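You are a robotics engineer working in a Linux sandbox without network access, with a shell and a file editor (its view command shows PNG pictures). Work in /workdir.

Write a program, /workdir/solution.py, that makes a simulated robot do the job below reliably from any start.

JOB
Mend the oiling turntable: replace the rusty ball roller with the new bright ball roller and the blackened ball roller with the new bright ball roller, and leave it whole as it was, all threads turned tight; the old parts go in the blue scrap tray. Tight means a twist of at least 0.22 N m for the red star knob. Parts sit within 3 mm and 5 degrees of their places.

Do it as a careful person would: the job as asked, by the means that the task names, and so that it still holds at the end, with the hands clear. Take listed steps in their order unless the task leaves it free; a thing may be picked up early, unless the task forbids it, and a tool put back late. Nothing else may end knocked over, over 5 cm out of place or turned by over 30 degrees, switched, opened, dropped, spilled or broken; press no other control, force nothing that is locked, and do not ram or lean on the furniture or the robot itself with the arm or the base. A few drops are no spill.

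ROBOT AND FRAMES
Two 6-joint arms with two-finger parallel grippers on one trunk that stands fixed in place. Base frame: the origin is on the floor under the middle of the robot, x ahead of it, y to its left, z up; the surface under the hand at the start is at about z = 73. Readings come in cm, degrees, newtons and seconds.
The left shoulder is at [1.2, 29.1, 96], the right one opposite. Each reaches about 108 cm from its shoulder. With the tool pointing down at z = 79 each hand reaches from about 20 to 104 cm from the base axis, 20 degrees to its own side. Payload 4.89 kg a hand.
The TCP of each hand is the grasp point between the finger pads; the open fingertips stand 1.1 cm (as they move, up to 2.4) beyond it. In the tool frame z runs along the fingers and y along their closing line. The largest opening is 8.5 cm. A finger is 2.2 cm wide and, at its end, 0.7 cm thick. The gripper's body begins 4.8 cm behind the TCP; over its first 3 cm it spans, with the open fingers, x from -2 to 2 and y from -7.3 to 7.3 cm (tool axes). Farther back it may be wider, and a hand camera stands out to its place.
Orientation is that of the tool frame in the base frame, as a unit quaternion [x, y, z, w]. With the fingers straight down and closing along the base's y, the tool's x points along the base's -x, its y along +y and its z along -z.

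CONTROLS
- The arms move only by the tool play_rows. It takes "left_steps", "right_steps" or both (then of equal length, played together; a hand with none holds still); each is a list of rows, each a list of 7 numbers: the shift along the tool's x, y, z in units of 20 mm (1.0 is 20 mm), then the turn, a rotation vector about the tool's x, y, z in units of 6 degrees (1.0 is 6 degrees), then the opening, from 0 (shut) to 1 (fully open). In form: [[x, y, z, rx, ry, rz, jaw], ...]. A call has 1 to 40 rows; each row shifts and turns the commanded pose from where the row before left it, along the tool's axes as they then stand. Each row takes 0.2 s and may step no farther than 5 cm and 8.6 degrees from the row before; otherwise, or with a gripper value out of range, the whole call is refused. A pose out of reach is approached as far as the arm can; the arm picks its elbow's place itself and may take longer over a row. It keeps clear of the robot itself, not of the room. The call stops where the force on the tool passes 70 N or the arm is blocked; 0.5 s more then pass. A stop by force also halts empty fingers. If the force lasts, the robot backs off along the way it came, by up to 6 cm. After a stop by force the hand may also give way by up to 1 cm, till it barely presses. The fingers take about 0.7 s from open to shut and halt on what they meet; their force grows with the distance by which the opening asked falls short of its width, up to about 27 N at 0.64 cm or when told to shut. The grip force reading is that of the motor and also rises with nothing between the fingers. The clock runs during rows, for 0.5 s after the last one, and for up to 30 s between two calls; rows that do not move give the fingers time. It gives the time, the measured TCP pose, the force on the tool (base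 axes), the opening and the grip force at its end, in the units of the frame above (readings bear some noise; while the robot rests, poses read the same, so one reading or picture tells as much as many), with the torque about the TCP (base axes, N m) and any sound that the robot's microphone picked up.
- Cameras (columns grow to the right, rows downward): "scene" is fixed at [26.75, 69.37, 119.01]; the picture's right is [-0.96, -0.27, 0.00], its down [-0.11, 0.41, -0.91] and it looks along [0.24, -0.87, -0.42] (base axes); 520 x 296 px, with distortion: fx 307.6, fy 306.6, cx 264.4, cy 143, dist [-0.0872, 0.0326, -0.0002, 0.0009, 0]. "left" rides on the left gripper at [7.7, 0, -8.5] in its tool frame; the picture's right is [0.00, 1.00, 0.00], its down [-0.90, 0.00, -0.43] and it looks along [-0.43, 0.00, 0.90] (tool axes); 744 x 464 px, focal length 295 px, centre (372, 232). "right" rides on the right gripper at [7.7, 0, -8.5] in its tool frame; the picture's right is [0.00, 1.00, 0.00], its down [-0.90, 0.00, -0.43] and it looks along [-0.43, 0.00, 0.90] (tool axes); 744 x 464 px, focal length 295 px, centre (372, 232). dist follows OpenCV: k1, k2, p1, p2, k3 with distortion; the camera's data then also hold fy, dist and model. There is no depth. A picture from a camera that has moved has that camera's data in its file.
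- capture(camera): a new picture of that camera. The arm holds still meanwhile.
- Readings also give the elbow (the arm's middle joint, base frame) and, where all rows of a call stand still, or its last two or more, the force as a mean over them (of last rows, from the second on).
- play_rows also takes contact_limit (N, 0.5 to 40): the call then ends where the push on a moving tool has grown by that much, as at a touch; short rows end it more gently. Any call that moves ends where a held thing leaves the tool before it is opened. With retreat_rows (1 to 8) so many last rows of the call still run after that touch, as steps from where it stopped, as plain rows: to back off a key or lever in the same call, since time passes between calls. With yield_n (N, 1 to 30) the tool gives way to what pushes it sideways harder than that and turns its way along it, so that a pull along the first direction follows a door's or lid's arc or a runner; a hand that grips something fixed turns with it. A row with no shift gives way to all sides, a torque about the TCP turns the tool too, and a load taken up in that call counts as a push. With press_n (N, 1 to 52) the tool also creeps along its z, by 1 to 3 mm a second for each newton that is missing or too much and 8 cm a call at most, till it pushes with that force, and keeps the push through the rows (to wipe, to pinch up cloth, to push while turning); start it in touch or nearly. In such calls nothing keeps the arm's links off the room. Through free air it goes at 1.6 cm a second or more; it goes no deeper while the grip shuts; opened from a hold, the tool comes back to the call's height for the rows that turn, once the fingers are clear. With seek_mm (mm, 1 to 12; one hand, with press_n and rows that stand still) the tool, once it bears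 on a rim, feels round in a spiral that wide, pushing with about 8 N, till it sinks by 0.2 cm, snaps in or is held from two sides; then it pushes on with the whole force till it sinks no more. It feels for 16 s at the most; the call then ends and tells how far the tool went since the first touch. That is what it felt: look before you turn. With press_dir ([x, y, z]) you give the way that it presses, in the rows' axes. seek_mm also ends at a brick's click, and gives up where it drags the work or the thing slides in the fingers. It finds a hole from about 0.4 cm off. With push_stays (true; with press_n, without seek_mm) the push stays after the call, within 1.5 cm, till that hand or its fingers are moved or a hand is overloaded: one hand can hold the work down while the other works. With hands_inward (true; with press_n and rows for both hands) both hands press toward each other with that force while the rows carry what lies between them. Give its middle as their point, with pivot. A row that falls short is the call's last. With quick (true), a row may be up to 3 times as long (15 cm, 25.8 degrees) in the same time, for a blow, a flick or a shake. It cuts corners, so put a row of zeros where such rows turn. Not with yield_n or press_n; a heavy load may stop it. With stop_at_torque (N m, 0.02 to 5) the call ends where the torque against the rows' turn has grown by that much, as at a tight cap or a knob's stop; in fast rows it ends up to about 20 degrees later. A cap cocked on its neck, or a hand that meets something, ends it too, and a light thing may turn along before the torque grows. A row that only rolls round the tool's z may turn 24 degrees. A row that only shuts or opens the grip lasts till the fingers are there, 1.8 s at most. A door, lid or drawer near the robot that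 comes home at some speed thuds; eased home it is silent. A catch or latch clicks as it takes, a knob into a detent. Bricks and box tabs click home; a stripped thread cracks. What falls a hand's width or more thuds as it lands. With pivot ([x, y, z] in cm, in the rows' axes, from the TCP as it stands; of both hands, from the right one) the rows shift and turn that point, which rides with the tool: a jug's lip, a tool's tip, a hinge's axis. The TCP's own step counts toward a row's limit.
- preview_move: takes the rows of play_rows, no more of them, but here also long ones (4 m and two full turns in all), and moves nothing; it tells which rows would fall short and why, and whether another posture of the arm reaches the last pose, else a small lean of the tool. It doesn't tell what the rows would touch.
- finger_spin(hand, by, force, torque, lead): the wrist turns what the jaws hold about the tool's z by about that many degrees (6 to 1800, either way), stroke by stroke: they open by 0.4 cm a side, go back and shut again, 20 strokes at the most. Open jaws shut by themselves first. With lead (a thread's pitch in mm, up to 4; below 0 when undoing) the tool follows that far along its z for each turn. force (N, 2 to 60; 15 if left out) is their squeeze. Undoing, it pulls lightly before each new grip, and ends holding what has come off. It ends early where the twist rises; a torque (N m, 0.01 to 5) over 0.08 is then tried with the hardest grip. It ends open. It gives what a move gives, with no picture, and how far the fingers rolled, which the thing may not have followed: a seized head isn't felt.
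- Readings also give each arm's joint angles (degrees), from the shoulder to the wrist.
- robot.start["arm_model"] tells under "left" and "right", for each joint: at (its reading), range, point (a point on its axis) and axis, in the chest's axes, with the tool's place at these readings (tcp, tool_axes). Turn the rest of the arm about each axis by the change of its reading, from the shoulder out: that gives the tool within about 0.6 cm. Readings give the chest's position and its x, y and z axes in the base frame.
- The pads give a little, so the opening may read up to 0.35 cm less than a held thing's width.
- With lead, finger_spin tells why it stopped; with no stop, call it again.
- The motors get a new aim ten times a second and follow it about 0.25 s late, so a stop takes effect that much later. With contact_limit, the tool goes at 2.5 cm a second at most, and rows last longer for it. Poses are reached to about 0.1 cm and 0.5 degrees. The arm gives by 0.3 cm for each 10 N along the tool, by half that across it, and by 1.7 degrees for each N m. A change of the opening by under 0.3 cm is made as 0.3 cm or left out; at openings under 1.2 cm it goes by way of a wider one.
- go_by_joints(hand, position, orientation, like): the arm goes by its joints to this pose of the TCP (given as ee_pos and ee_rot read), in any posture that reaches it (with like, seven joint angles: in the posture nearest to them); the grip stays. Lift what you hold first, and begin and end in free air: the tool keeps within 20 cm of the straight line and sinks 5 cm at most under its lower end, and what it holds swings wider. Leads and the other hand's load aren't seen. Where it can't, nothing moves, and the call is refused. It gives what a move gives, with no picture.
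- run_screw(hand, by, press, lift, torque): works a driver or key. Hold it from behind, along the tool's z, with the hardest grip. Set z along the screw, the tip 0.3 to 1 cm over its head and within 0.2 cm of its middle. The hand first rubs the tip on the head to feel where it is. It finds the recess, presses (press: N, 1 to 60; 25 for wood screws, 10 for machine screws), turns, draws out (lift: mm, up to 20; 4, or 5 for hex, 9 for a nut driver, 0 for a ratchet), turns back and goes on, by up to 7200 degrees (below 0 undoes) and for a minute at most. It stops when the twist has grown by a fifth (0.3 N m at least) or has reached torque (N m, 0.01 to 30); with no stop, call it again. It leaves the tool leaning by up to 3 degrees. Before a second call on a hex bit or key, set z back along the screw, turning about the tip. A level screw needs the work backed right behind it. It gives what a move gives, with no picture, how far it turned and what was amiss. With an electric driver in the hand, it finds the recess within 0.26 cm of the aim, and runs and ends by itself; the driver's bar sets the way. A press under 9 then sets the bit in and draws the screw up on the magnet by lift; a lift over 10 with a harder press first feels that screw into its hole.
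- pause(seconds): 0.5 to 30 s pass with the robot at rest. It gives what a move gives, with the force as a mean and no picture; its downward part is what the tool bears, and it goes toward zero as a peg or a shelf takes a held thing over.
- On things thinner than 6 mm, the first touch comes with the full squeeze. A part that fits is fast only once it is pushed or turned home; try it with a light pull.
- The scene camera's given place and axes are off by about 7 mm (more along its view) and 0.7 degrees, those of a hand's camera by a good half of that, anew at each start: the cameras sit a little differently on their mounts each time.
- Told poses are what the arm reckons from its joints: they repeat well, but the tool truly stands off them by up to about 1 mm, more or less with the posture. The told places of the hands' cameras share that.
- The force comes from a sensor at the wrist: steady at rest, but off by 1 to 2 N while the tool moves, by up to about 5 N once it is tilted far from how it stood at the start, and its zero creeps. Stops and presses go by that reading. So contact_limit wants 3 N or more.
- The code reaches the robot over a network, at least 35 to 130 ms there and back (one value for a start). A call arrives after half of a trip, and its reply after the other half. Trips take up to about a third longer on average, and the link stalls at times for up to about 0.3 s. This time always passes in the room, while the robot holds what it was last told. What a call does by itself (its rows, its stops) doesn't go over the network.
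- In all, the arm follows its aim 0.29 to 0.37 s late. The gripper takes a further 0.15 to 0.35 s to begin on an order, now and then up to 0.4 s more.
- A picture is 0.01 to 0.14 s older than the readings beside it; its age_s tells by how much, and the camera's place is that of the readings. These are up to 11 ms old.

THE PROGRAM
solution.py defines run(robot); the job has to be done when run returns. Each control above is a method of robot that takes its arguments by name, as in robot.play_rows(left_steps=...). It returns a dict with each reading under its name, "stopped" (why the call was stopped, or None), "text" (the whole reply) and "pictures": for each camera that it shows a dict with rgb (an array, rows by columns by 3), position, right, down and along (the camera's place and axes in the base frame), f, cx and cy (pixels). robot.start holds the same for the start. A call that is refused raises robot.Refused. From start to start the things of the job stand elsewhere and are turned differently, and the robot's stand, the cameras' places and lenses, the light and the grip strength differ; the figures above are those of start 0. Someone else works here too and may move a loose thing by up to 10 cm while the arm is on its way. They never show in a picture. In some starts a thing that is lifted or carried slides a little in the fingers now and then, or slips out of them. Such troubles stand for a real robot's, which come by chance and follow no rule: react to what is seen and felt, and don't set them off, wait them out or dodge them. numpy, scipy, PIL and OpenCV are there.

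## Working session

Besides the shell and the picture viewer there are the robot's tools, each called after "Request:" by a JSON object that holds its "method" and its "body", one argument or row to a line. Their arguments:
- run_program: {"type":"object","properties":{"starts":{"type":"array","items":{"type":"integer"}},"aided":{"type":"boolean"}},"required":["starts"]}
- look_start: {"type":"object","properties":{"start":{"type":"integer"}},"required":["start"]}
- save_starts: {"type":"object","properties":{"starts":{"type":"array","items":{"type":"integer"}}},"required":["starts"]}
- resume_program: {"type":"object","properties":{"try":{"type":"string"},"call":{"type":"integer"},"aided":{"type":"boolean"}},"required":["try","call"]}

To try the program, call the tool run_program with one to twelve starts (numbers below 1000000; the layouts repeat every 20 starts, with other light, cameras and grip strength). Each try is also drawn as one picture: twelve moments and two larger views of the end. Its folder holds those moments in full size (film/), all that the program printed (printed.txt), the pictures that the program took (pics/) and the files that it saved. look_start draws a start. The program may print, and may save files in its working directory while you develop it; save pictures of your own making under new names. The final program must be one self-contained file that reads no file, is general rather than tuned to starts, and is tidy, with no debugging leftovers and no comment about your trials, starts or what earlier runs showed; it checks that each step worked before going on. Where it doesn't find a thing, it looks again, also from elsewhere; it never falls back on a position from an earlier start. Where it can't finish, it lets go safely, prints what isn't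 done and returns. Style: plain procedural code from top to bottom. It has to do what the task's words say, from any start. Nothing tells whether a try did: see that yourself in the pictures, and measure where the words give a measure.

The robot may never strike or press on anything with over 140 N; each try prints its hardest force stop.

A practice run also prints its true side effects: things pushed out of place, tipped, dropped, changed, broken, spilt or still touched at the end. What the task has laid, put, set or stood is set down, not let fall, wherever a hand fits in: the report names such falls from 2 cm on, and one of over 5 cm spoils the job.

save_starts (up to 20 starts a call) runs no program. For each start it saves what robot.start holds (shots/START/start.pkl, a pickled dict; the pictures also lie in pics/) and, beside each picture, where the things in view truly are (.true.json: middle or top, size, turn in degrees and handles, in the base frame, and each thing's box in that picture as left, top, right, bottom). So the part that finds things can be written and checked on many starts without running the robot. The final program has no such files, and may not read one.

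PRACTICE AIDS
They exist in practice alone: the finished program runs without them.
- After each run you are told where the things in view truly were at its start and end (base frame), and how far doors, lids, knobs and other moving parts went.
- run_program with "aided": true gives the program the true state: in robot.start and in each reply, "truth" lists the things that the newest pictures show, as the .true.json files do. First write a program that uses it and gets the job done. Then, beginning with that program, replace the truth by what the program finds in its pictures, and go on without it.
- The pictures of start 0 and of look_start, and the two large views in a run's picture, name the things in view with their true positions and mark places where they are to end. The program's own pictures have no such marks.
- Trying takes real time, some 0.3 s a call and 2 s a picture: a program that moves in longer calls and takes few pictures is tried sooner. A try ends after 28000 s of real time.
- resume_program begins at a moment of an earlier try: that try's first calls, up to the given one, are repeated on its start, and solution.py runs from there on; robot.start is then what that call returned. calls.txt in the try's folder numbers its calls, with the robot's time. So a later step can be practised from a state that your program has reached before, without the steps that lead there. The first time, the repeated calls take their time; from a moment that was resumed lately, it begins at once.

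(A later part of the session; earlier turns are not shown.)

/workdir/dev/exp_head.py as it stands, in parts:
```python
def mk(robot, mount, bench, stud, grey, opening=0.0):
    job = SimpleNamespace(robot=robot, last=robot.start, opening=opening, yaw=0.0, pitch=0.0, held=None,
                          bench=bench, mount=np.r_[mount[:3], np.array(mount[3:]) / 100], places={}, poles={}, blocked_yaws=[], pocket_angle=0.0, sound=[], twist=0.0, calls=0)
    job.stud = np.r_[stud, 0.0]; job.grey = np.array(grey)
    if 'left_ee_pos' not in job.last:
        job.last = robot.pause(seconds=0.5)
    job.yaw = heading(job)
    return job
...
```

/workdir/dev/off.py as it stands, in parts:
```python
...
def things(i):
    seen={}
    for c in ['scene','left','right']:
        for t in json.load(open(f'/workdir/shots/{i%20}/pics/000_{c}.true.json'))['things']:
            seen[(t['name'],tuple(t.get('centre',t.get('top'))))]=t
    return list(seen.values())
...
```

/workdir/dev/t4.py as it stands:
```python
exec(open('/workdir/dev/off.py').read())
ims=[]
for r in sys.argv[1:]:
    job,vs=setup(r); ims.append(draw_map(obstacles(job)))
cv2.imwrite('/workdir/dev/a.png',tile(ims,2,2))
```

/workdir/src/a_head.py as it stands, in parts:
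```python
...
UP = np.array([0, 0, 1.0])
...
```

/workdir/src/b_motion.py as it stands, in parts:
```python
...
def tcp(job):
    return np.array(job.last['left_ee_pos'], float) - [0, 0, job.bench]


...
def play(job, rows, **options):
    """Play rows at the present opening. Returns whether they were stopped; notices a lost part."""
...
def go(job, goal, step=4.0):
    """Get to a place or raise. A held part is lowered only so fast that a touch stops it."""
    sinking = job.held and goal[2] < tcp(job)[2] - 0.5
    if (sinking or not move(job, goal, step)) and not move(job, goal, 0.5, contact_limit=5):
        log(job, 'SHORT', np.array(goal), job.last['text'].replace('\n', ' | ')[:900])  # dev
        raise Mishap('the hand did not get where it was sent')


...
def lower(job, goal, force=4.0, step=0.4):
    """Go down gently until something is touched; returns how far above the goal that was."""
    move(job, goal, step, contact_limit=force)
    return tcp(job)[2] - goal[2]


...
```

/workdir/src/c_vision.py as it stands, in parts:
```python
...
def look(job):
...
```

```bash
cd /workdir; ls runs | tail -20; for s in 58 73 64; do echo "=== $s"; grep -E "=====|broke|undone|pull|DROPPING|MISHAP|STOP|BASE|mount|wind" runs/024_start$s/log.txt | head -60 | cut -c1-200; done
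```

```text
022_start206
022_start207
022_start208
022_start209
023_start50
023_start51
023_start52
023_start53
023_start54
023_start55
023_start56
023_start57
024_start58
024_start59
024_start64
024_start73
024_start74
024_start78
024_start79
024_start94
=== 58
   0.0 #0 ===== find the things of the job real 0
  40.8 #40 mount [ 0.44  0.18 -0.65] [-0.32 -0.15 -0.18] stud [46.48 -8.86  0.  ] disc [-0.01  0.03] bench 73.0 share 0.91 T [46.4, -8.9, 77.6] y-97.0 t0
  52.8 #46 mount [ 0.43  0.15 -0.59] [-0.32 -0.14 -0.19] stud [46.49 -8.86  0.  ] disc [-0.01  0.03] bench 72.93 share 0.91 T [46.4, -8.9, 77.6] y-97.0 t0
  61.3 #50 ===== take off the knob real 105
  78.1 #61 broke p [46.44 -8.85 11.01] F [-1.1, 0.8, 6.7] Tz -0.03 gap 3.79 gf 30.9 J7 -116.8 
  80.2 #62 pull -0.01 p [46.44 -8.84 11.  ] F [0.1, 0.3, -0.3] Tz -0.03 gap 3.79 gf 30.5 J7 -132.3 stopped in row 8 (left hand): the force on the tool changed by as much
  83.4 #63 undone p [46.45 -8.82 11.09] F [0.6, -0.2, -0.1] Tz -0.02 gap 3.79 gf 31.2 J7 165.0 
  84.5 #64 pull 0.0 p [46.45 -8.82 11.09] F [0.2, 0.2, -0.5] Tz 0.01 gap 3.79 gf 30.6 J7 165.0 stopped in row 3 (left hand): the force on the tool changed by as much
  95.7 #70 undone p [46.46 -8.83 11.23] F [0.2, 0.4, 0.3] Tz -0.04 gap 3.89 gf 31.5 J7 165.5 
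  97.2 #71 pull 0.0 p [46.46 -8.83 11.23] F [-0.3, 0.5, -0.5] Tz 0.01 gap 3.89 gf 31.0 J7 165.4 stopped in row 5 (left hand): the force on the tool changed by as much
 108.2 #77 undone p [46.45 -8.83 11.28] F [0.3, -0.2, -0.1] Tz -0.03 gap 3.96 gf 30.9 J7 164.7 
 109.7 #78 pull 0.0 p [46.45 -8.83 11.28] F [-0.5, 0.4, -0.2] Tz 0.03 gap 3.96 gf 30.8 J7 164.7 stopped in row 4 (left hand): the force on the tool changed by as much
 120.8 #84 undone p [46.45 -8.8  11.45] F [-0.1, -0.1, -0.2] Tz -0.02 gap 4.0 gf 30.2 J7 165.0 
 122.2 #85 pull 0.0 p [46.45 -8.8  11.45] F [-0.4, 0.2, -0.4] Tz 0.02 gap 4.0 gf 30.9 J7 165.0 stopped in row 4 (left hand): the force on the tool changed by as much
 133.3 #91 undone p [46.45 -8.83 11.51] F [-0.1, 0.3, -0.2] Tz -0.03 gap 3.96 gf 30.5 J7 165.2 
 134.6 #92 pull 0.0 p [46.45 -8.83 11.51] F [-0.6, 0.3, -0.7] Tz 0.01 gap 3.96 gf 29.9 J7 165.2 stopped in row 4 (left hand): the force on the tool changed by as much
 145.9 #98 undone p [46.44 -8.81 11.67] F [0.3, 0.4, 0.3] Tz -0.03 gap 3.92 gf 30.8 J7 165.0 
 147.2 #99 pull 0.0 p [46.44 -8.81 11.67] F [0.0, 0.0, -0.6] Tz 0.04 gap 3.92 gf 30.8 J7 164.9 stopped in row 4 (left hand): the force on the tool changed by as much
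 158.4 #105 undone p [46.48 -8.84 11.75] F [-0.4, -0.1, 0.0] Tz -0.01 gap 3.79 gf 30.1 J7 164.7 
 162.6 #106 pull 1.24 p [46.46 -8.83 12.99] F [-0.6, 0.1, -0.5] Tz 0.0 gap 3.79 gf 30.8 J7 164.6 
 162.6 #107 DROPPING knob 2.12 p [46.46 -8.83 12.99] F [-0.6, 0.1, -0.5] Tz 0.0 gap 3.79 gf 30.8 J7 164.6 
 166.2 #109 MISHAP the knob left the fingers p [46.46 -8.83 19.19] F [-0.1, 0.0, 0.0] Tz -0.01 gap 0.0 gf 19.8 J7 165.1 
 190.1 #130 pull 0.0 p [46.59 -8.87 11.8 ] F [-0.6, 0.4, 0.4] Tz 0.01 gap 3.96 gf 30.6 J7 -165.5 stopped in row 4 (left hand): the force on the tool changed by as much
 191.1 #131 undone p [46.52 -8.92 11.72] F [-3.1, -2.0, -0.1] Tz 0.04 gap 3.92 gf 30.1 J7 -151.0 stopped in row 3 (left hand): the torque grew by the amount asked; the
 192.6 #132 pull 0.0 p [46.52 -8.93 11.72] F [-0.5, -0.4, -0.2] Tz 0.01 gap 3.92 gf 29.6 J7 -151.3 stopped in row 5 (left hand): the force on the tool changed by as much
 196.0 #133 undone p [46.53 -8.98 11.82] F [-4.2, -4.3, -0.4] Tz 0.01 gap 3.92 gf 29.6 J7 164.8 
 200.3 #134 pull 1.3 p [46.59 -8.88 13.12] F [-0.1, 0.1, -0.9] Tz 0.01 gap 3.92 gf 29.2 J7 164.9 
 221.0 #150 ===== take off the washer real 396
 252.0 #177 ===== take off the disc real 436
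 284.7 #202 ===== find the worn rollers real 490
 288.4 #206 BASE [46.43 -8.91 -0.  ] -28.25 ['soot', 'steel', 'steel', 'rust', 'steel'] T [46.4, -9.0, 77.6] y-83.0 t0
 288.4 #206 ===== replace the rusty roller real 496
 329.4 #241 BASE [46.42 -8.89 -0.  ] -28.25 ['soot', 'steel', 'steel', None, 'steel'] T [46.4, -9.0, 77.6] y-82.0 t0
 365.4 #270 ===== replace the blackened roller real 626
 410.8 #305 BASE [46.41 -8.91 -0.  ] -28.5 [None, 'steel', 'steel', 'steel', 'steel'] T [46.4, -9.0, 77.6] y-82.0 t0
 447.6 #334 ===== put back the disc real 738
 454.8 #342 BASE [46.44 -8.9  -0.  ] -28.5 ['steel', 'steel', 'steel', 'steel', 'steel'] T [46.4, -9.0, 77.6] y-82.0 t0
 491.4 #368 ===== put back the washer real 819
 527.6 #395 ===== screw the knob tight real 917
 561.9 #420 pull 0.0 p [46.42 -8.89 11.6 ] F [-1.2, 1.1, -0.5] Tz -0.01 gap 3.89 gf 30.6 J7 -160.1 stopped in row 6 (left hand): the force on the tool changed by as much
 579.2 #426 wind 0.11 p [46.48 -8.92 11.53] F [1.3, 0.4, 6.0] Tz 0.05 gap 3.79 gf 30.7 J7 -159.9 
 595.7 #432 wind 0.11 p [46.45 -8.92 11.38] F [-2.0, 1.8, 8.3] Tz 0.04 gap 3.84 gf 30.9 J7 -160.0 
 612.2 #438 wind 0.11 p [46.44 -8.92 11.27] F [-2.3, 1.6, 9.0] Tz 0.04 gap 3.92 gf 30.7 J7 -160.0 
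 630.3 #444 wind 0.11 p [46.43 -8.93 11.18] F [-1.7, 2.0, 8.6] Tz 0.03 gap 3.96 gf 30.8 J7 -159.9 
 649.1 #450 wind 0.11 p [46.48 -8.94 11.06] F [-1.7, 0.6, 6.1] Tz 0.03 gap 3.96 gf 30.7 J7 -160.0 
 665.0 #457 wind 0.11 p [46.42 -8.93 10.99] F [0.0, 0.1, 0.3] Tz -0.1 gap 4.0 gf 30.3 J7 -84.1 stopped in row 32 (left hand): the torque grew by the amount asked; th
 676.7 #464 wind 0.3 p [46.49 -8.91 10.9 ] F [-0.7, 0.2, 0.2] Tz -0.05 gap 4.0 gf 30.5 J7 47.9 stopped in row 9 (left hand): the torque grew by the amount asked; the
 684.5 #471 wind 0.3 p [46.46 -8.88 10.91] F [-0.4, 0.1, 0.3] Tz -0.27 gap 4.0 gf 30.6 J7 83.5 stopped in row 3 (left hand): the torque grew by the amount asked; the
=== 73
   0.0 #0 ===== find the things of the job real 0
  42.2 #40 mount [ 0.07  0.23 -1.  ] [ 0.26 -0.41 -0.25] stud [47.63 -7.38  0.  ] disc [0.01 0.  ] bench 73.0 share 0.9 T [47.6, -7.3, 77.6] y-97.0 t0
  55.5 #46 mount [ 0.07  0.24 -1.03] [ 0.26 -0.41 -0.24] stud [47.62 -7.38  0.  ] disc [0.01 0.  ] bench 73.02 share 0.9 T [47.6, -7.3, 77.6] y-97.0 t0
  64.3 #50 ===== take off the knob real 106
  82.7 #61 broke p [47.62 -7.35 10.97] F [-2.8, 2.6, 9.0] Tz -0.06 gap 3.81 gf 43.1 J7 -117.4 
  83.8 #62 pull 0.0 p [47.62 -7.35 10.97] F [0.1, 0.4, 1.1] Tz -0.03 gap 3.81 gf 42.6 J7 -118.7 stopped in row 3 (left hand): the force on the tool changed by as much
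  87.0 #63 undone p [47.63 -7.37 11.05] F [0.2, -1.0, 0.5] Tz -0.05 gap 3.81 gf 43.1 J7 165.1 
  88.3 #64 pull 0.0 p [47.63 -7.37 11.05] F [-0.3, -0.4, -0.6] Tz -0.02 gap 3.81 gf 42.9 J7 165.1 stopped in row 4 (left hand): the force on the tool changed by as much
  99.8 #70 undone p [47.58 -7.36 11.17] F [-0.4, 0.4, 0.3] Tz -0.04 gap 3.88 gf 43.0 J7 165.0 
 101.2 #71 pull 0.0 p [47.58 -7.36 11.17] F [-0.6, 0.5, -0.1] Tz -0.01 gap 3.88 gf 42.8 J7 165.0 stopped in row 4 (left hand): the force on the tool changed by as much
 112.8 #77 undone p [47.63 -7.4  11.24] F [-1.1, -3.4, -0.7] Tz -0.04 gap 3.95 gf 43.9 J7 164.9 
 114.1 #78 pull 0.0 p [47.63 -7.41 11.24] F [-0.4, -0.2, 0.3] Tz -0.02 gap 3.95 gf 43.7 J7 165.0 stopped in row 4 (left hand): the force on the tool changed by as much
 125.5 #84 undone p [47.58 -7.33 11.4 ] F [-0.9, 0.2, -0.2] Tz -0.04 gap 3.95 gf 43.4 J7 164.6 
 126.9 #85 pull 0.0 p [47.58 -7.33 11.4 ] F [-0.3, 0.5, -0.9] Tz 0.0 gap 3.95 gf 43.4 J7 164.6 stopped in row 4 (left hand): the force on the tool changed by as much
 137.8 #91 undone p [47.6  -7.35 11.55] F [-0.3, 1.6, 1.1] Tz -0.03 gap 3.95 gf 43.9 J7 165.1 
 139.1 #92 pull 0.0 p [47.6  -7.36 11.55] F [-0.1, 0.0, 0.1] Tz -0.02 gap 3.95 gf 44.0 J7 165.2 stopped in row 4 (left hand): the force on the tool changed by as much
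 150.7 #98 undone p [47.62 -7.37 11.67] F [-2.5, -3.2, -0.2] Tz -0.05 gap 3.92 gf 43.3 J7 165.1 
 152.2 #99 pull 0.0 p [47.62 -7.38 11.67] F [-1.4, 0.2, -0.4] Tz 0.03 gap 3.92 gf 43.4 J7 165.1 stopped in row 5 (left hand): the force on the tool changed by as much
 163.1 #105 undone p [47.62 -7.36 11.75] F [-0.5, 0.1, 0.2] Tz -0.02 gap 3.85 gf 43.8 J7 164.8 
 167.4 #106 pull 1.31 p [47.59 -7.36 13.06] F [-0.4, 0.0, -0.6] Tz -0.01 gap 3.85 gf 43.5 J7 164.7 
 167.4 #107 DROPPING knob 3.46 p [47.59 -7.36 13.06] F [-0.4, 0.0, -0.6] Tz -0.01 gap 3.85 gf 43.5 J7 164.7 
 171.2 #109 MISHAP the knob left the fingers p [47.56 -7.33 20.52] F [-0.5, 0.2, 0.3] Tz -0.04 gap 0.0 gf 32.1 J7 165.2 
 197.0 #130 pull 0.0 p [47.66 -7.4  11.6 ] F [-0.3, 0.2, 0.0] Tz 0.0 gap 3.95 gf 43.5 J7 -165.0 stopped in row 5 (left hand): the force on the tool changed by as much
 200.5 #131 undone p [47.64 -7.41 11.7 ] F [-2.2, -2.3, 0.2] Tz -0.04 gap 3.95 gf 43.5 J7 164.7 
 201.8 #132 pull 0.0 p [47.64 -7.41 11.7 ] F [-1.6, -0.6, -0.3] Tz -0.01 gap 3.95 gf 43.4 J7 164.9 stopped in row 4 (left hand): the force on the tool changed by as much
 213.4 #138 undone p [47.64 -7.42 11.73] F [-0.1, -0.6, 1.0] Tz -0.05 gap 3.99 gf 43.5 J7 164.8 
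 214.8 #139 pull 0.0 p [47.64 -7.42 11.73] F [-0.5, -0.2, 0.3] Tz -0.02 gap 3.99 gf 43.5 J7 164.8 stopped in row 4 (left hand): the force on the tool changed by as much
 226.3 #145 undone p [47.68 -7.38 11.89] F [-1.8, -2.3, -0.9] Tz -0.02 gap 3.95 gf 43.8 J7 165.3 
 230.7 #146 pull 1.19 p [47.68 -7.41 13.08] F [-1.0, 0.4, -0.5] Tz -0.01 gap 3.95 gf 43.7 J7 165.2 
 252.2 #162 ===== take off the washer real 431
 283.8 #188 ===== take off the disc real 474
 318.0 #213 ===== find the worn rollers real 536
 321.8 #217 BASE [47.62 -7.39 -0.  ] 29.25 ['steel', 'steel', 'rust', 'steel', 'soot'] T [47.6, -7.3, 77.6] y-97.0 t0
 321.8 #217 ===== replace the rusty roller real 542
 364.4 #252 BASE [47.63 -7.39 -0.  ] 29.25 ['steel', 'steel', None, 'steel', 'soot'] T [47.6, -7.3, 77.6] y-97.0 t0
 403.7 #280 ===== replace the blackened roller real 664
 450.6 #315 BASE [47.62 -7.39 -0.  ] 29.25 ['steel', 'steel', 'steel', 'steel', None] T [47.6, -7.3, 77.6] y-97.0 t0
 490.4 #344 ===== put back the disc real 776
 498.1 #352 BASE [47.61 -7.36 -0.  ] 29.25 ['steel', 'steel', 'steel', 'steel', 'steel'] T [47.6, -7.3, 77.6] y-97.0 t0
 537.2 #380 ===== put back the washer real 891
 583.2 #416 ===== screw the knob tight real 1015
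 619.6 #442 pull 0.0 p [47.65 -7.39 11.71] F [-1.3, -0.2, -0.4] Tz -0.04 gap 3.95 gf 43.9 J7 -159.9 stopped in row 6 (left hand): the force on the tool changed by as much
 636.5 #448 wind 0.11 p [47.67 -7.42 11.62] F [-0.7, 4.1, 9.0] Tz 0.02 gap 3.92 gf 43.7 J7 -159.9 
 657.9 #454 wind 0.11 p [47.71 -7.44 11.49] F [-1.8, 4.5, 8.7] Tz 0.02 gap 3.85 gf 43.3 J7 -159.8 
 678.1 #460 wind 0.11 p [47.72 -7.42 11.42] F [-0.4, 5.0, 8.6] Tz 0.0 gap 3.85 gf 43.1 J7 -160.0 
 696.1 #466 wind 0.11 p [47.76 -7.46 11.28] F [-0.8, 3.1, 6.4] Tz 0.04 gap 3.88 gf 43.4 J7 -159.9 
 715.3 #472 wind 0.11 p [47.74 -7.45 11.2 ] F [-0.8, 3.1, 6.7] Tz 0.03 gap 3.95 gf 43.6 J7 -159.9 
 733.7 #478 wind 0.11 p [47.72 -7.31 11.05] F [-0.6, 0.2, 0.3] Tz -0.12 gap 3.95 gf 42.9 J7 -82.1 stopped in row 32 (left hand): the torque grew by the amount asked; th
 747.2 #485 wind 0.3 p [47.65 -7.4  10.98] F [0.1, -2.0, 0.4] Tz -0.28 gap 3.99 gf 43.9 J7 41.7 stopped in row 14 (left hand): the torque grew by the amount asked; th
 755.5 #492 wind 0.3 p [47.65 -7.39 11.  ] F [-0.7, -0.3, 0.5] Tz -0.19 gap 3.92 gf 43.7 J7 82.4 stopped in row 3 (left hand): the torque grew by the amount asked; the
=== 64
   0.0 #0 ===== find the things of the job real 0
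  41.9 #40 mount [0.17 0.07 0.43] [0.03 0.6  0.72] stud [ 54.62 -24.4    0.  ] disc [0.   0.01] bench 73.0 share 0.9 T [54.6, -24.4, 77.6] y-82.0 t0
  54.2 #46 mount [0.17 0.06 0.44] [0.03 0.6  0.72] stud [ 54.62 -24.4    0.  ] disc [0.   0.01] bench 72.99 share 0.9 T [54.6, -24.4, 77.6] y-82.0 t0
  63.1 #50 ===== take off the knob real 104
  81.4 #61 broke p [ 54.61 -24.38  10.99] F [-1.3, 1.1, 7.3] Tz -0.05 gap 4.0 gf 42.7 J7 -117.0 
  82.6 #62 pull 0.0 p [ 54.61 -24.38  10.99] F [0.3, -0.1, 1.2] Tz -0.03 gap 4.0 gf 42.9 J7 -119.6 stopped in row 3 (left hand): the force on the tool changed by as much
  85.7 #63 undone p [ 54.62 -24.35  11.11] F [-0.5, -0.8, 0.0] Tz -0.03 gap 4.0 gf 42.2 J7 164.9 
  87.1 #64 pull 0.0 p [ 54.62 -24.35  11.11] F [-0.5, -0.4, -1.2] Tz 0.01 gap 4.0 gf 42.4 J7 164.9 stopped in row 4 (left hand): the force on the tool changed by as much
  98.6 #70 undone p [ 54.6  -24.36  11.18] F [2.9, 1.2, 0.4] Tz -0.03 gap 3.96 gf 43.1 J7 165.0 
 100.1 #71 pull 0.0 p [ 54.6  -24.36  11.18] F [1.0, 0.1, -0.2] Tz -0.01 gap 3.96 gf 43.4 J7 165.2 stopped in row 5 (left hand): the force on the tool changed by as much
 111.8 #77 undone p [ 54.66 -24.4   11.26] F [-0.4, -0.6, 0.3] Tz -0.02 gap 3.88 gf 42.3 J7 164.9 
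 113.0 #78 pull 0.0 p [ 54.66 -24.4   11.26] F [-0.4, -0.2, -0.1] Tz 0.0 gap 3.88 gf 42.3 J7 164.9 stopped in row 3 (left hand): the force on the tool changed by as much
 124.0 #84 undone p [ 54.6  -24.35  11.4 ] F [-0.1, -1.1, 0.4] Tz -0.02 gap 3.79 gf 42.9 J7 164.8 
 125.4 #85 pull 0.0 p [ 54.6  -24.35  11.4 ] F [-0.4, -1.0, -0.6] Tz 0.0 gap 3.79 gf 42.6 J7 164.8 stopped in row 4 (left hand): the force on the tool changed by as much
 137.1 #91 undone p [ 54.6  -24.37  11.46] F [3.1, 0.8, 0.1] Tz -0.03 gap 3.88 gf 42.5 J7 165.1 
 138.5 #92 pull 0.0 p [ 54.6  -24.37  11.46] F [0.4, -0.4, 0.6] Tz 0.01 gap 3.88 gf 42.2 J7 165.1 stopped in row 4 (left hand): the force on the tool changed by as much
 149.3 #98 undone p [ 54.64 -24.45  11.63] F [1.3, -0.6, 0.6] Tz -0.01 gap 3.96 gf 42.9 J7 164.9 
 150.6 #99 pull 0.0 p [ 54.64 -24.45  11.63] F [0.0, -0.4, -0.2] Tz 0.02 gap 3.96 gf 42.8 J7 164.9 stopped in row 4 (left hand): the force on the tool changed by as much
 162.1 #105 undone p [ 54.61 -24.38  11.72] F [0.1, -0.2, 0.3] Tz 0.02 gap 4.0 gf 42.5 J7 165.0 
 166.4 #106 pull 1.26 p [ 54.64 -24.37  12.98] F [-0.2, 0.2, -0.1] Tz 0.01 gap 4.0 gf 42.9 J7 165.2 
 166.4 #107 DROPPING knob 3.83 p [ 54.64 -24.37  12.98] F [-0.2, 0.2, -0.1] Tz 0.01 gap 4.0 gf 42.9 J7 165.2 
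 170.4 #109 MISHAP the knob left the fingers p [ 54.56 -24.43  20.81] F [0.4, -0.6, 0.4] Tz 0.01 gap 0.0 gf 33.0 J7 165.1 
 195.4 #130 pull 0.0 p [ 54.69 -24.42  11.8 ] F [0.1, -0.3, 0.3] Tz 0.07 gap 3.96 gf 42.7 J7 -164.6 stopped in row 5 (left hand): the force on the tool changed by as much
 196.3 #131 undone p [ 54.69 -24.42  11.77] F [0.6, -1.0, 0.0] Tz 0.03 gap 3.96 gf 40.7 J7 -161.4 stopped in row 2 (left hand): the torque grew by the amount asked; the
 197.7 #132 pull -0.01 p [ 54.69 -24.42  11.76] F [-0.4, -0.6, 0.1] Tz 0.04 gap 3.96 gf 41.2 J7 -162.1 stopped in row 4 (left hand): the force on the tool changed by as much
 201.2 #133 undone p [ 54.66 -24.42  11.9 ] F [-0.5, -0.5, 0.2] Tz 0.01 gap 3.96 gf 41.1 J7 165.0 
 205.5 #134 pull 1.27 p [ 54.69 -24.41  13.17] F [0.5, -0.5, -0.2] Tz 0.01 gap 3.96 gf 41.1 J7 165.0 
 227.5 #150 ===== take off the washer real 382
 262.4 #178 ===== take off the disc real 432
 298.9 #204 ===== find the worn rollers real 500
 303.7 #208 BASE [ 54.61 -24.41  -0.  ] -24.0 ['soot', 'steel', 'steel', 'rust', 'steel'] T [54.6, -24.4, 77.6] y-78.0 t0
 303.7 #208 ===== replace the rusty roller real 509
 344.9 #242 BASE [ 54.6  -24.39  -0.  ] -23.75 ['soot', 'steel', 'steel', None, 'steel'] T [54.6, -24.4, 77.6] y-78.0 t0
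 361.4 #256 STOP stopped in row 6 (left hand): the held thing left the tool; the commanded pose is now the measured one p [ 36.22 -36.62  10.96] F [0.1, -0.5, 0.1] Tz -0.01 gap 0.0 gf 35.3 J7 9.8 stop
 361.4 #256 MISHAP the first new roller left the fingers p [ 36.22 -36.62  10.96] F [0.1, -0.5, 0.1] Tz -0.01 gap 0.0 gf 35.3 J7 9.8 stopped in row 6 (left hand): the held thing left the tool; the com
 407.6 #290 MISHAP a finger met something beside the first new roller p [ 32.87 -45.52   6.76] F [3.3, -0.6, 2.7] Tz -0.29 gap 4.35 gf 0.0 J7 118.0 stopped in row 21 (left hand): the force on the tool
 438.9 #312 MISHAP the hand did not get where it was sent p [ 32.06 -45.8   13.58] F [0.3, -0.9, -1.1] Tz 0.03 gap 2.95 gf 42.2 J7 -55.2 
 441.2 #314 MISHAP the hand did not get where it was sent p [ 32.05 -45.54  15.19] F [-0.1, -0.4, -1.2] Tz 0.01 gap 2.95 gf 43.2 J7 -55.7 
 453.0 #321 MISHAP the first new roller met something on its way down p [ 42.87 -34.39   6.72] F [0.7, -0.4, 1.4] Tz 0.01 gap 2.95 gf 42.5 J7 -65.6 stopped in row 4 (left hand): the force on the tool 
 512.5 #358 MISHAP the first new roller met something on its way down p [35.81 15.78  8.72] F [-0.2, 0.0, 1.7] Tz 0.01 gap 2.95 gf 42.6 J7 140.2 stopped in row 3 (left hand): the force on the tool cha
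 527.9 #367 MISHAP the first new roller met something on its way down p [ 61.36 -10.04   8.7 ] F [-0.3, -1.5, -0.8] Tz 0.16 gap 2.95 gf 42.8 J7 34.2 stopped in row 3 (left hand): the force on the tool
 539.6 #374 MISHAP the first new roller met something on its way down p [ 34.11 -36.4    8.25] F [-1.1, -1.3, -1.3] Tz 0.13 gap 3.04 gf 42.9 J7 65.8 stopped in row 3 (left hand): the force on the tool
 551.4 #381 MISHAP the first new roller met something on its way down p [59.75 -1.98  8.21] F [-0.6, -1.5, -1.1] Tz 0.14 gap 2.95 gf 42.6 J7 29.5 stopped in row 3 (left hand): the force on the tool ch
 566.4 #390 MISHAP the first new roller met something on its way down p [ 42.22 -17.87   8.23] F [1.5, -0.9, 4.3] Tz -0.08 gap 2.95 gf 43.0 J7 -135.9 stopped in row 3 (left hand): the force on the too
 579.4 #399 MISHAP the first new roller met something on its way down p [47.24 -6.53  8.4 ] F [0.8, -1.4, 0.1] Tz 0.06 gap 2.93 gf 42.4 J7 -2.7 stopped in row 3 (left hand): the force on the tool chan
 588.5 #406 MISHAP the first new roller met something on its way down p [31.66 -0.15  8.53] F [0.6, -1.9, -0.1] Tz 0.12 gap 2.93 gf 42.5 J7 3.4 stopped in row 3 (left hand): the force on the tool chan
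```

```bash
cd /workdir; ls runs/024_start74 runs/024_start74/pics | head -60; cat dev/pv.py; cat dev/off.py; cat dev/exp.sh; cat dev/exp_head.py
```

```text
runs/024_start74:
calls.txt
film
film.png
log.txt
pics
printed.txt
solution.py

runs/024_start74/pics:
000_left.json
000_left.png
000_right.json
000_right.png
000_scene.json
000_scene.png
004_left.json
004_left.png
006_left.json
006_left.png
008_left.json
008_left.png
011_left.json
011_left.png
013_left.json
013_left.png
015_left.json
015_left.png
020_left.json
020_left.png
024_left.json
024_left.png
028_left.json
028_left.png
030_left.json
030_left.png
034_left.json
034_left.png
036_left.json
036_left.png
039_left.json
039_left.png
042_left.json
042_left.png
045_left.json
045_left.png
048_left.json
048_left.png
059_left.json
059_left.png
061_left.json
061_left.png
064_left.json
064_left.png
066_left.json
066_left.png
071_left.json
071_left.png
083_left.json
083_left.png
# pv.py run scale cols n[:x0,y0,x1,y1] ...
exec(open('/workdir/dev/off.py').read())
run=sys.argv[1]; ims=[]
for a in sys.argv[4:]:
    r=run
    if '/' in a: r,a=a.split('/')
    n,*c=a.split(':'); n=min(numbers(r),key=lambda k:abs(k-int(n)))
    im=cv2.imread(pic(r,n))
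    if c: x0,y0,x1,y1=map(int,c[0].split(',')); im=im[y0:y1,x0:x1].copy()
    cv2.putText(im,str(n),(3,14),0,0.5,(0,255,255),1); ims.append(im)
cv2.imwrite('/workdir/dev/a.png',tile(ims,int(sys.argv[3]),float(sys.argv[2])))
import sys,glob,json,os,time,re
src=''.join(open(f).read() for f in sorted(glob.glob('/workdir/src/[a-x]_*.py')))
exec(src)
np.set_printoptions(suppress=True,linewidth=200)
def log(job,*w):
    if getattr(job,'verbose',True): print(*[np.round(x,2) if isinstance(x,(float,np.ndarray)) else x for x in w])
def true(job,name): return ''
CAMF=CAMERA_AXES
def files(run): return sorted(glob.glob(f'/workdir/runs/{run}/pics/*_left.png'),key=lambda p:int(os.path.basename(p).split('_')[0]))[1:]
def numbers(run): return [int(l.split()[0]) for l in open(f'/workdir/runs/{run}/calls.txt') if 'capture' in l]
def pic(run,n): return files(run)[numbers(run).index(n)]
def load(run,n,gap=8.5):
    path=pic(run,n)
    d=json.load(open(path.replace('.png','.json')))
    rgb=cv2.imread(path)[...,::-1].copy()
    frame=np.column_stack([d['right'],d['down'],d['along']])
    v=SimpleNamespace(rgb=rgb,image=cv2.GaussianBlur(rgb.astype(np.float32),(0,0),0.6),position=np.array(d['position']),f=d['f'],middle=np.array([d['cx'],d['cy']]),frame=frame,axes=frame@CAMF.T,gap=gap,n=n)
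    v.tcp=v.position-v.axes@CAMERA
    return v
def nums(s): return np.array([float(x) for x in s.split()])
def mkjob(run):
    L=open(f'/workdir/runs/{run}/log.txt').read()
    m=re.findall(r'mount \[(.*?)\] \[(.*?)\] stud \[(.*?)\].*bench (\S+)',L)[-1]
    g=re.search(r'grey \[(.*?)\]',L).group(1)
    return SimpleNamespace(mount=np.r_[nums(m[0]),nums(m[1])/100],stud=nums(m[2]),bench=float(m[3]),grey=nums(g),places={},poles={},blocked_yaws=[],held=None,sound=[],pocket_angle=0.0,cone_angle=0.0)
def survey_views(run): return [load(run,n) for n in numbers(run)[:7 if int(run[:3])<24 else 8]]
def things(i):
    seen={}
    for c in ['scene','left','right']:
        for t in json.load(open(f'/workdir/shots/{i%20}/pics/000_{c}.true.json'))['things']:
            seen[(t['name'],tuple(t.get('centre',t.get('top'))))]=t
    return list(seen.values())
def tile(ims,cols,scale=1):
    ims=[cv2.resize(i,None,fx=scale,fy=scale,interpolation=cv2.INTER_AREA if scale<1 else cv2.INTER_NEAREST) for i in ims]
    while len(ims)%cols: ims.append(ims[0]*0)
    return np.vstack([np.hstack(ims[i:i+cols]) for i in range(0,len(ims),cols)])
def draw_map(h):
    im=cv2.applyColorMap(np.uint8(np.clip(h,0,14)/14*255),cv2.COLORMAP_JET); im[h==0]=200; im[h>=UNSEEN]=0
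    return im[::-1,::-1].copy()
def setup(run):
    job=mkjob(run); job.verbose=False; vs=survey_views(run)
    job.tray=spot_tray(job,vs)
    job.places.update({name: job.stud + [0, 0, SEAT[name]] for name in ('knob', 'washer', 'disc')})
    for name in ('first new roller','second new roller'): job.places[name]=spot_anywhere(job,vs,name)
    map_bench(job,vs); job.verbose=True
    return job,vs
#!/bin/bash
# exp.sh file : solution.py = library + experiment
cd /workdir; cat src/[a-x]_*.py dev/exp_head.py $1 > solution.py; python3 -c "import solution" && echo ok

def mk(robot, mount, bench, stud, grey, opening=0.0):
    job = SimpleNamespace(robot=robot, last=robot.start, opening=opening, yaw=0.0, pitch=0.0, held=None,
                          bench=bench, mount=np.r_[mount[:3], np.array(mount[3:]) / 100], places={}, poles={}, blocked_yaws=[], pocket_angle=0.0, sound=[], twist=0.0, calls=0)
    job.stud = np.r_[stud, 0.0]; job.grey = np.array(grey)
    if 'left_ee_pos' not in job.last:
        job.last = robot.pause(seconds=0.5)
    job.yaw = heading(job)
    return job
def yaws(job):
    look(job)
    return ' '.join('%s %s %s' % (t['name'][-5:], t['centre'], t['yaw']) for t in job.truth if t['name'] in ('red star knob', 'turntable base'))
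```

```bash
cd /workdir; grep -E "=====|spot (knob|washer|disc) \[[0-9. -]*\] free|set down|MISHAP|STOP|GAVE|let go|tray|FOUND" runs/024_start74/log.txt | cut -c1-220; python3 dev/t4.py 024_start74 >/dev/null; cp dev/a.png dev/b.png; python3 dev/pv.py 024_start74 1 2 2 4 6 9 11 13
```

```text
   0.0 #0 ===== find the things of the job real 0
  56.2 #46 tray [36.13 19.  ] [ 9.91 12.87] 16.5 T [36.1, 18.9, 74.5] y-73.0 t0
  65.1 #50 tray [36.06 19.02] [ 9.93 12.82] 17.1 T [36.1, 18.9, 74.5] y-73.0 t0
  65.1 #50 ===== take off the knob real 102
  65.1 #50 spot disc [50.  25.2] free 10.0
  70.4 #54 FOUND knob [43.34 -5.13  8.32]  T [43.3, -5.2, 82.4] y-88.0 t0
 169.0 #107 spot knob [ 46.8 -22.4] free 7.59
 173.1 #109 MISHAP the knob left the fingers p [43.28 -5.03 19.17] F [0.3, 0.5, -0.9] Tz -0.02 gap 0.0 gf 24.8 J7 164.8 
 187.5 #123 FOUND knob [43.34 -5.14  9.05]  T [43.3, -5.2, 83.1] y53.0 t0
 207.3 #133 spot knob [ 46.8 -22.4] free 7.59
 222.9 #142 set down knob -0.02 p [ 46.77 -22.37   2.63] F [0.6, 0.4, 0.2] Tz 0.0 gap 3.83 gf 30.5 J7 47.3 stopped in row 10 (left hand): the force on the tool changed by as muc
 224.3 #143 let go knob [ 46.85 -22.39  -0.02] p [ 46.77 -22.37   2.63] F [-0.1, 0.4, -0.6] Tz -0.01 gap 5.33 gf 0.0 J7 47.3 
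 229.7 #148 FOUND knob [ 46.8  -22.34   0.03]  T [46.8, -22.4, 74.0] y-105.0 t0
 229.7 #148 ===== take off the washer real 373
 229.7 #148 spot disc [50.  25.2] free 10.0
 233.2 #152 FOUND washer [43.38 -5.11  7.86]  T [43.3, -5.2, 81.1] y-88.0 t0
 241.6 #160 spot washer [ 30.  -16.8] free 7.59
 255.0 #168 set down washer 0.11 p [ 30.02 -16.78   2.32] F [0.0, 0.7, 0.3] Tz 0.0 gap 3.24 gf 31.0 J7 65.2 stopped in row 10 (left hand): the force on the tool changed by as muc
 256.3 #169 let go washer [ 30.03 -16.81   0.11] p [ 30.02 -16.78   2.33] F [-0.1, 1.0, -0.2] Tz 0.01 gap 4.75 gf 0.1 J7 65.3 
 261.2 #174 FOUND washer [ 29.99 -16.76  -0.12]  T [29.9, -16.8, 73.2] y-62.0 t0
 261.2 #174 ===== take off the disc real 418
 261.2 #174 spot disc [50.  25.2] free 10.0
 264.8 #178 FOUND disc [43.37 -5.09  4.28]  T [43.3, -5.2, 80.8] y-88.0 t0
 274.1 #186 spot disc [50.  25.2] free 10.0
 289.6 #193 set down disc 3.18 p [50.07 25.08  6.64] F [0.4, 1.1, -4.0] Tz 0.0 gap 4.32 gf 30.6 J7 34.1 stopped in row 3 (left hand): the force on the tool changed by as much
 289.6 #193 MISHAP the disc met something on its way down p [50.07 25.08  6.64] F [0.4, 1.1, -4.0] Tz 0.0 gap 4.32 gf 30.6 J7 34.1 stopped in row 3 (left hand): the force on the tool changed by as much
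 289.6 #193 spot disc [62. 26.] free 8.8
 289.6 #193 GAVE UP there is no room on the bench for the disc
 289.6 #193 spot disc [62. 26.] free 8.8
```

View /workdir/dev/a.png

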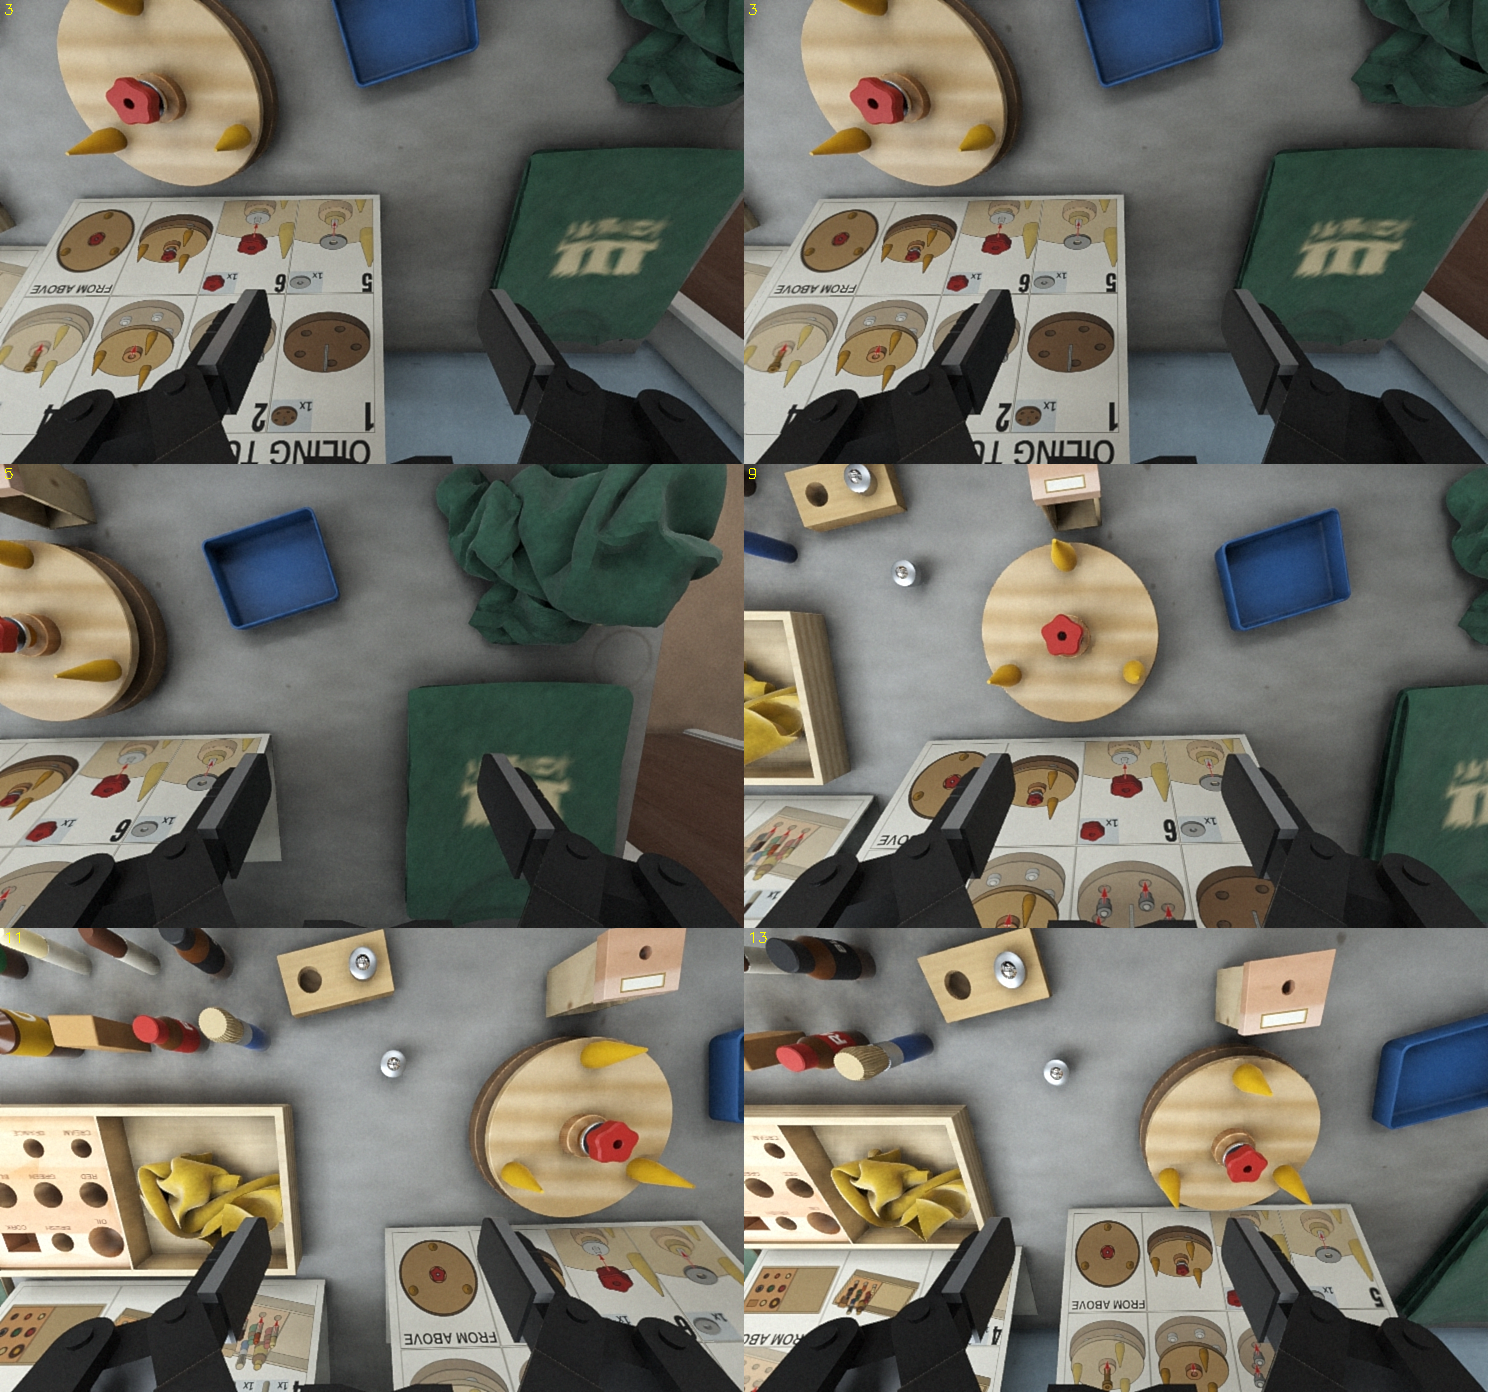

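View /workdir/dev/b.png

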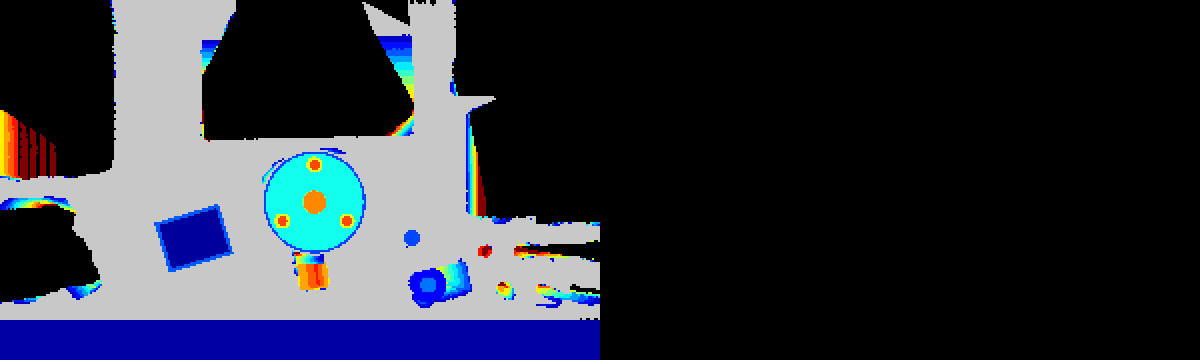

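```bash
cd /workdir; sed -n '184,200p' runs/024_start74/calls.txt | cut -c1-250; tail -12 runs/024_start74/log.txt | cut -c1-300; cat runs/024_start74/printed.txt; ls runs/024_start74/film; python3 - <<'E'
exec(open('/workdir/dev/off.py').read())
for t in things(14): print({k:v for k,v in t.items() if k!='box'})
E
python3 dev/pv.py 024_start74 1.5 1 190
```

```text
184 272.1 s play_rows
185 274.1 s play_rows
186 274.2 s capture
187 276.6 s play_rows
188 280.8 s play_rows
189 281.7 s play_rows
190 281.8 s capture
191 287.2 s play_rows
192 288.4 s play_rows
193 289.6 s play_rows
 268.7 #182    measure (9.5, 1.14) [43.35 -5.08  4.28] moved [-0.02  0.01  0.  ] score 0.73 share 0.81
 274.1 #185 closed disc p [43.32 -5.02  7.74] F [0.2, 0.7, -0.1] Tz 0.01 gap 4.36 gf 30.6 J7 68.1 
 274.1 #186 HOLD disc score 0.47 fixed [ 0.04  0.07 -0.  ] 0.46 loose [-0.01 -0.01 -0.05] -0.34 0.69 offset [0.03 0.   3.46] T [ 0.08 -0.07  3.53] t0 
 274.1 #186 spot disc [50.  25.2] free 10.0
 280.8 #188 carried disc p [50.03 25.18 17.62] F [-0.4, 0.4, -4.5] Tz -0.01 gap 4.36 gf 30.8 J7 34.5 
 281.7 #190 HOLD disc score 0.5 fixed [ 0. -0. -0.] 0.5 loose [-0.    0.   -0.05] -0.66 0.7 offset [0.03 0.   3.46] T [ 0.09 -0.06  3.4 ] t0 
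 289.6 #193 set down disc 3.18 p [50.07 25.08  6.64] F [0.4, 1.1, -4.0] Tz 0.0 gap 4.32 gf 30.6 J7 34.1 stopped in row 3 (left hand): the force on the tool changed by as much
 289.6 #193 MISHAP the disc met something on its way down p [50.07 25.08  6.64] F [0.4, 1.1, -4.0] Tz 0.0 gap 4.32 gf 30.6 J7 34.1 stopped in row 3 (left hand): the force on the tool changed by as much
 289.6 #193 spot disc [62. 26.] free 8.8
 289.6 #193 GAVE UP there is no room on the bench for the disc
 289.6 #193 spot disc [62. 26.] free 8.8
 289.6 #193 END real 475
Trying again: the knob left the fingers.
Trying again: the disc met something on its way down.
Stopped because there is no room on the bench for the disc. Not done: take off the disc; find the worn rollers; replace the rusty roller; replace the blackened roller; put back the disc; put back the washer; screw the knob tight.
The hand could not be cleared because there is no room on the bench for the disc.
00_0s.png
01_17s.png
02_38s.png
03_55s.png
04_75s.png
05_93s.png
06_119s.png
07_140s.png
08_169s.png
09_203s.png
10_252s.png
11_290s.png
{'name': 'turntable base', 'centre': [43.3, -5.2, 77.6], 'size': [20.0, 20.0, 9.2], 'yaw': -88.0, 'tilt': 0, 'foot_top_z': [73.0, 82.2]}
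{'name': 'bright ball roller', 'centre': [26.7, -27.8, 75.0], 'size': [2.8, 2.8, 2.8], 'yaw': -78.0, 'tilt': 0, 'foot_top_z': [73.6, 76.4]}
{'name': 'bright ball roller', 'centre': [41.4, -11.7, 75.9], 'size': [2.8, 2.8, 2.8], 'yaw': -88.0, 'tilt': 0, 'foot_top_z': [74.5, 77.3]}
{'name': 'bright ball roller', 'centre': [36.1, -24.6, 74.4], 'size': [2.8, 2.8, 2.8], 'yaw': -70.0, 'tilt': 0, 'foot_top_z': [73.0, 75.8]}
{'name': 'turntable disc', 'centre': [43.3, -5.2, 80.8], 'size': [19.0, 19.0, 7.0], 'yaw': -88.0, 'tilt': 0, 'foot_top_z': [77.3, 84.3]}
{'name': 'brass bush', 'centre': [43.3, -5.2, 78.3], 'size': [2.6, 2.5, 5.2], 'yaw': -88.0, 'tilt': 0, 'foot_top_z': [75.7, 80.9]}
{'name': 'wide washer', 'centre': [43.3, -5.2, 81.1], 'size': [3.4, 3.2, 0.4], 'yaw': -88.0, 'tilt': 0, 'foot_top_z': [80.9, 81.3]}
{'name': 'red star knob', 'centre': [43.3, -5.2, 82.4], 'size': [4.0, 3.8, 2.1], 'yaw': -88.0, 'tilt': 0, 'foot_top_z': [81.3, 83.4]}
{'name': 'turn scrap', 'top': [36.1, 18.9, 73.4], 'size': [12.4, 9.4], 'yaw': -73.0}
{'name': 'turntable leaflet', 'centre': [66.0, -4.0, 86.3], 'size': [42.0, 19.3, 26.5], 'yaw': -89.0, 'tilt': 0, 'foot_top_z': [73.0, 99.5]}
{'name': 'blue scrap tray', 'centre': [36.1, 18.9, 74.5], 'size': [13.0, 10.0, 3.0], 'yaw': -73.0, 'tilt': 0, 'foot_top_z': [73.0, 76.0]}
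{'name': 'finishing box leaflet', 'centre': [74.4, -54.5, 86.3], 'size': [42.0, 19.3, 26.5], 'yaw': -90.0, 'tilt': 0, 'foot_top_z': [73.0, 99.5]}
{'name': 'yellow duster', 'centre': [52.0, -46.4, 75.8], 'corners': [[47.1, -52.3, 77.9], [52.6, -54.8, 74.5], [55.0, -37.5, 76.4], [49.0, -37.5, 75.3]], 'top_z': 79.8, 'own_corners': [[49.4, -43.5, 73.9], [52.6, -54.3, 73.7], [51.2, -43.5, 78.1], [53.3, -37.4, 76.5]], 'lies_open': 0.18}
{'name': 'pale drawer', 'centre': [28.5, -5.0, 77.4], 'size': [6.1, 5.1, 8.8], 'yaw': -83.0, 'tilt': 0, 'foot_top_z': [73.0, 81.8]}
{'name': 'wax brush', 'centre': [33.5, -39.5, 78.3], 'size': [2.7, 2.7, 10.6], 'yaw': -90.0, 'tilt': 0, 'foot_top_z': [73.0, 83.6]}
```

View /workdir/dev/a.png

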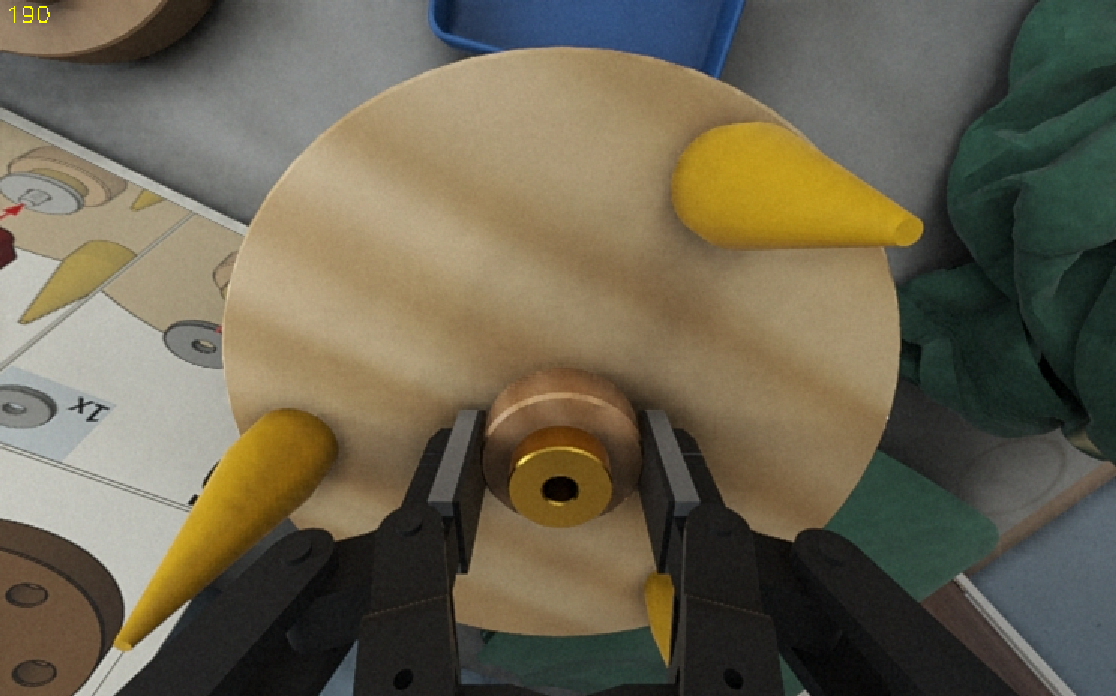

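```bash
cd /workdir; grep -E "mount|grey" runs/024_start74/log.txt | cut -c1-200; cat > dev/x1.py <<'E'
def run(robot):
    job = mk(robot, [0,0,0,0,0,0], 73.0, [43.3,-5.1], [0,0,0])
    def rep(w): print(w, tcp(job).round(2), job.last['left_force'], job.last['left_torque'], (job.last['stopped'] or '')[:60])
    rep('start')
    spot = np.array([50.0, 25.2, 3.46])
    go(job, spot + [0,0,5])
    play(job, [np.zeros(6)]*3); rep('hang')
    for k in range(8):
        go(job, spot + [0,0,4.2])
        play(job, [np.zeros(6)]*3); rep('hang')
        t0 = np.array(job.last['left_torque']); f0 = np.array(job.last['left_force'])
        high = lower(job, spot - UP, 3, 0.3) - 1
        rep('touch %.2f' % high)
        if high < 0.5: break
        go(job, tcp(job) - 0.1*UP); play(job, [np.zeros(6)]*3); rep('deeper')
        t = np.array(job.last['left_torque']) - t0; f = np.array(job.last['left_force']) - f0
        r = np.array([-t[1], t[0], 0]); print('  r', r / max(f[2], 0.1) * 100, f)
        go(job, tcp(job) + 0.8*UP)
        spot = spot - 0.4 * r / np.linalg.norm(r)
    look(job)
E
bash dev/exp.sh dev/x1.py
```

```text
  23.6 #20 turntable [43.4 -5.2  0. ] 0.53 grey [ 4.96 -0.    0.01]
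  43.6 #40 mount [-0.19 -0.26  0.05] [-0.27  0.73 -0.38] stud [43.35 -5.11  0.  ] disc [0.02 0.  ] bench 73.0 share 0.91 T [43.3, -5.2, 77.6] y-88.0 t0
  56.2 #46 mount [-0.19 -0.21 -0.05] [-0.26  0.73 -0.38] stud [43.35 -5.11  0.  ] disc [0.02 0.  ] bench 73.1 share 0.91 T [43.3, -5.2, 77.6] y-88.0 t0
ok
```

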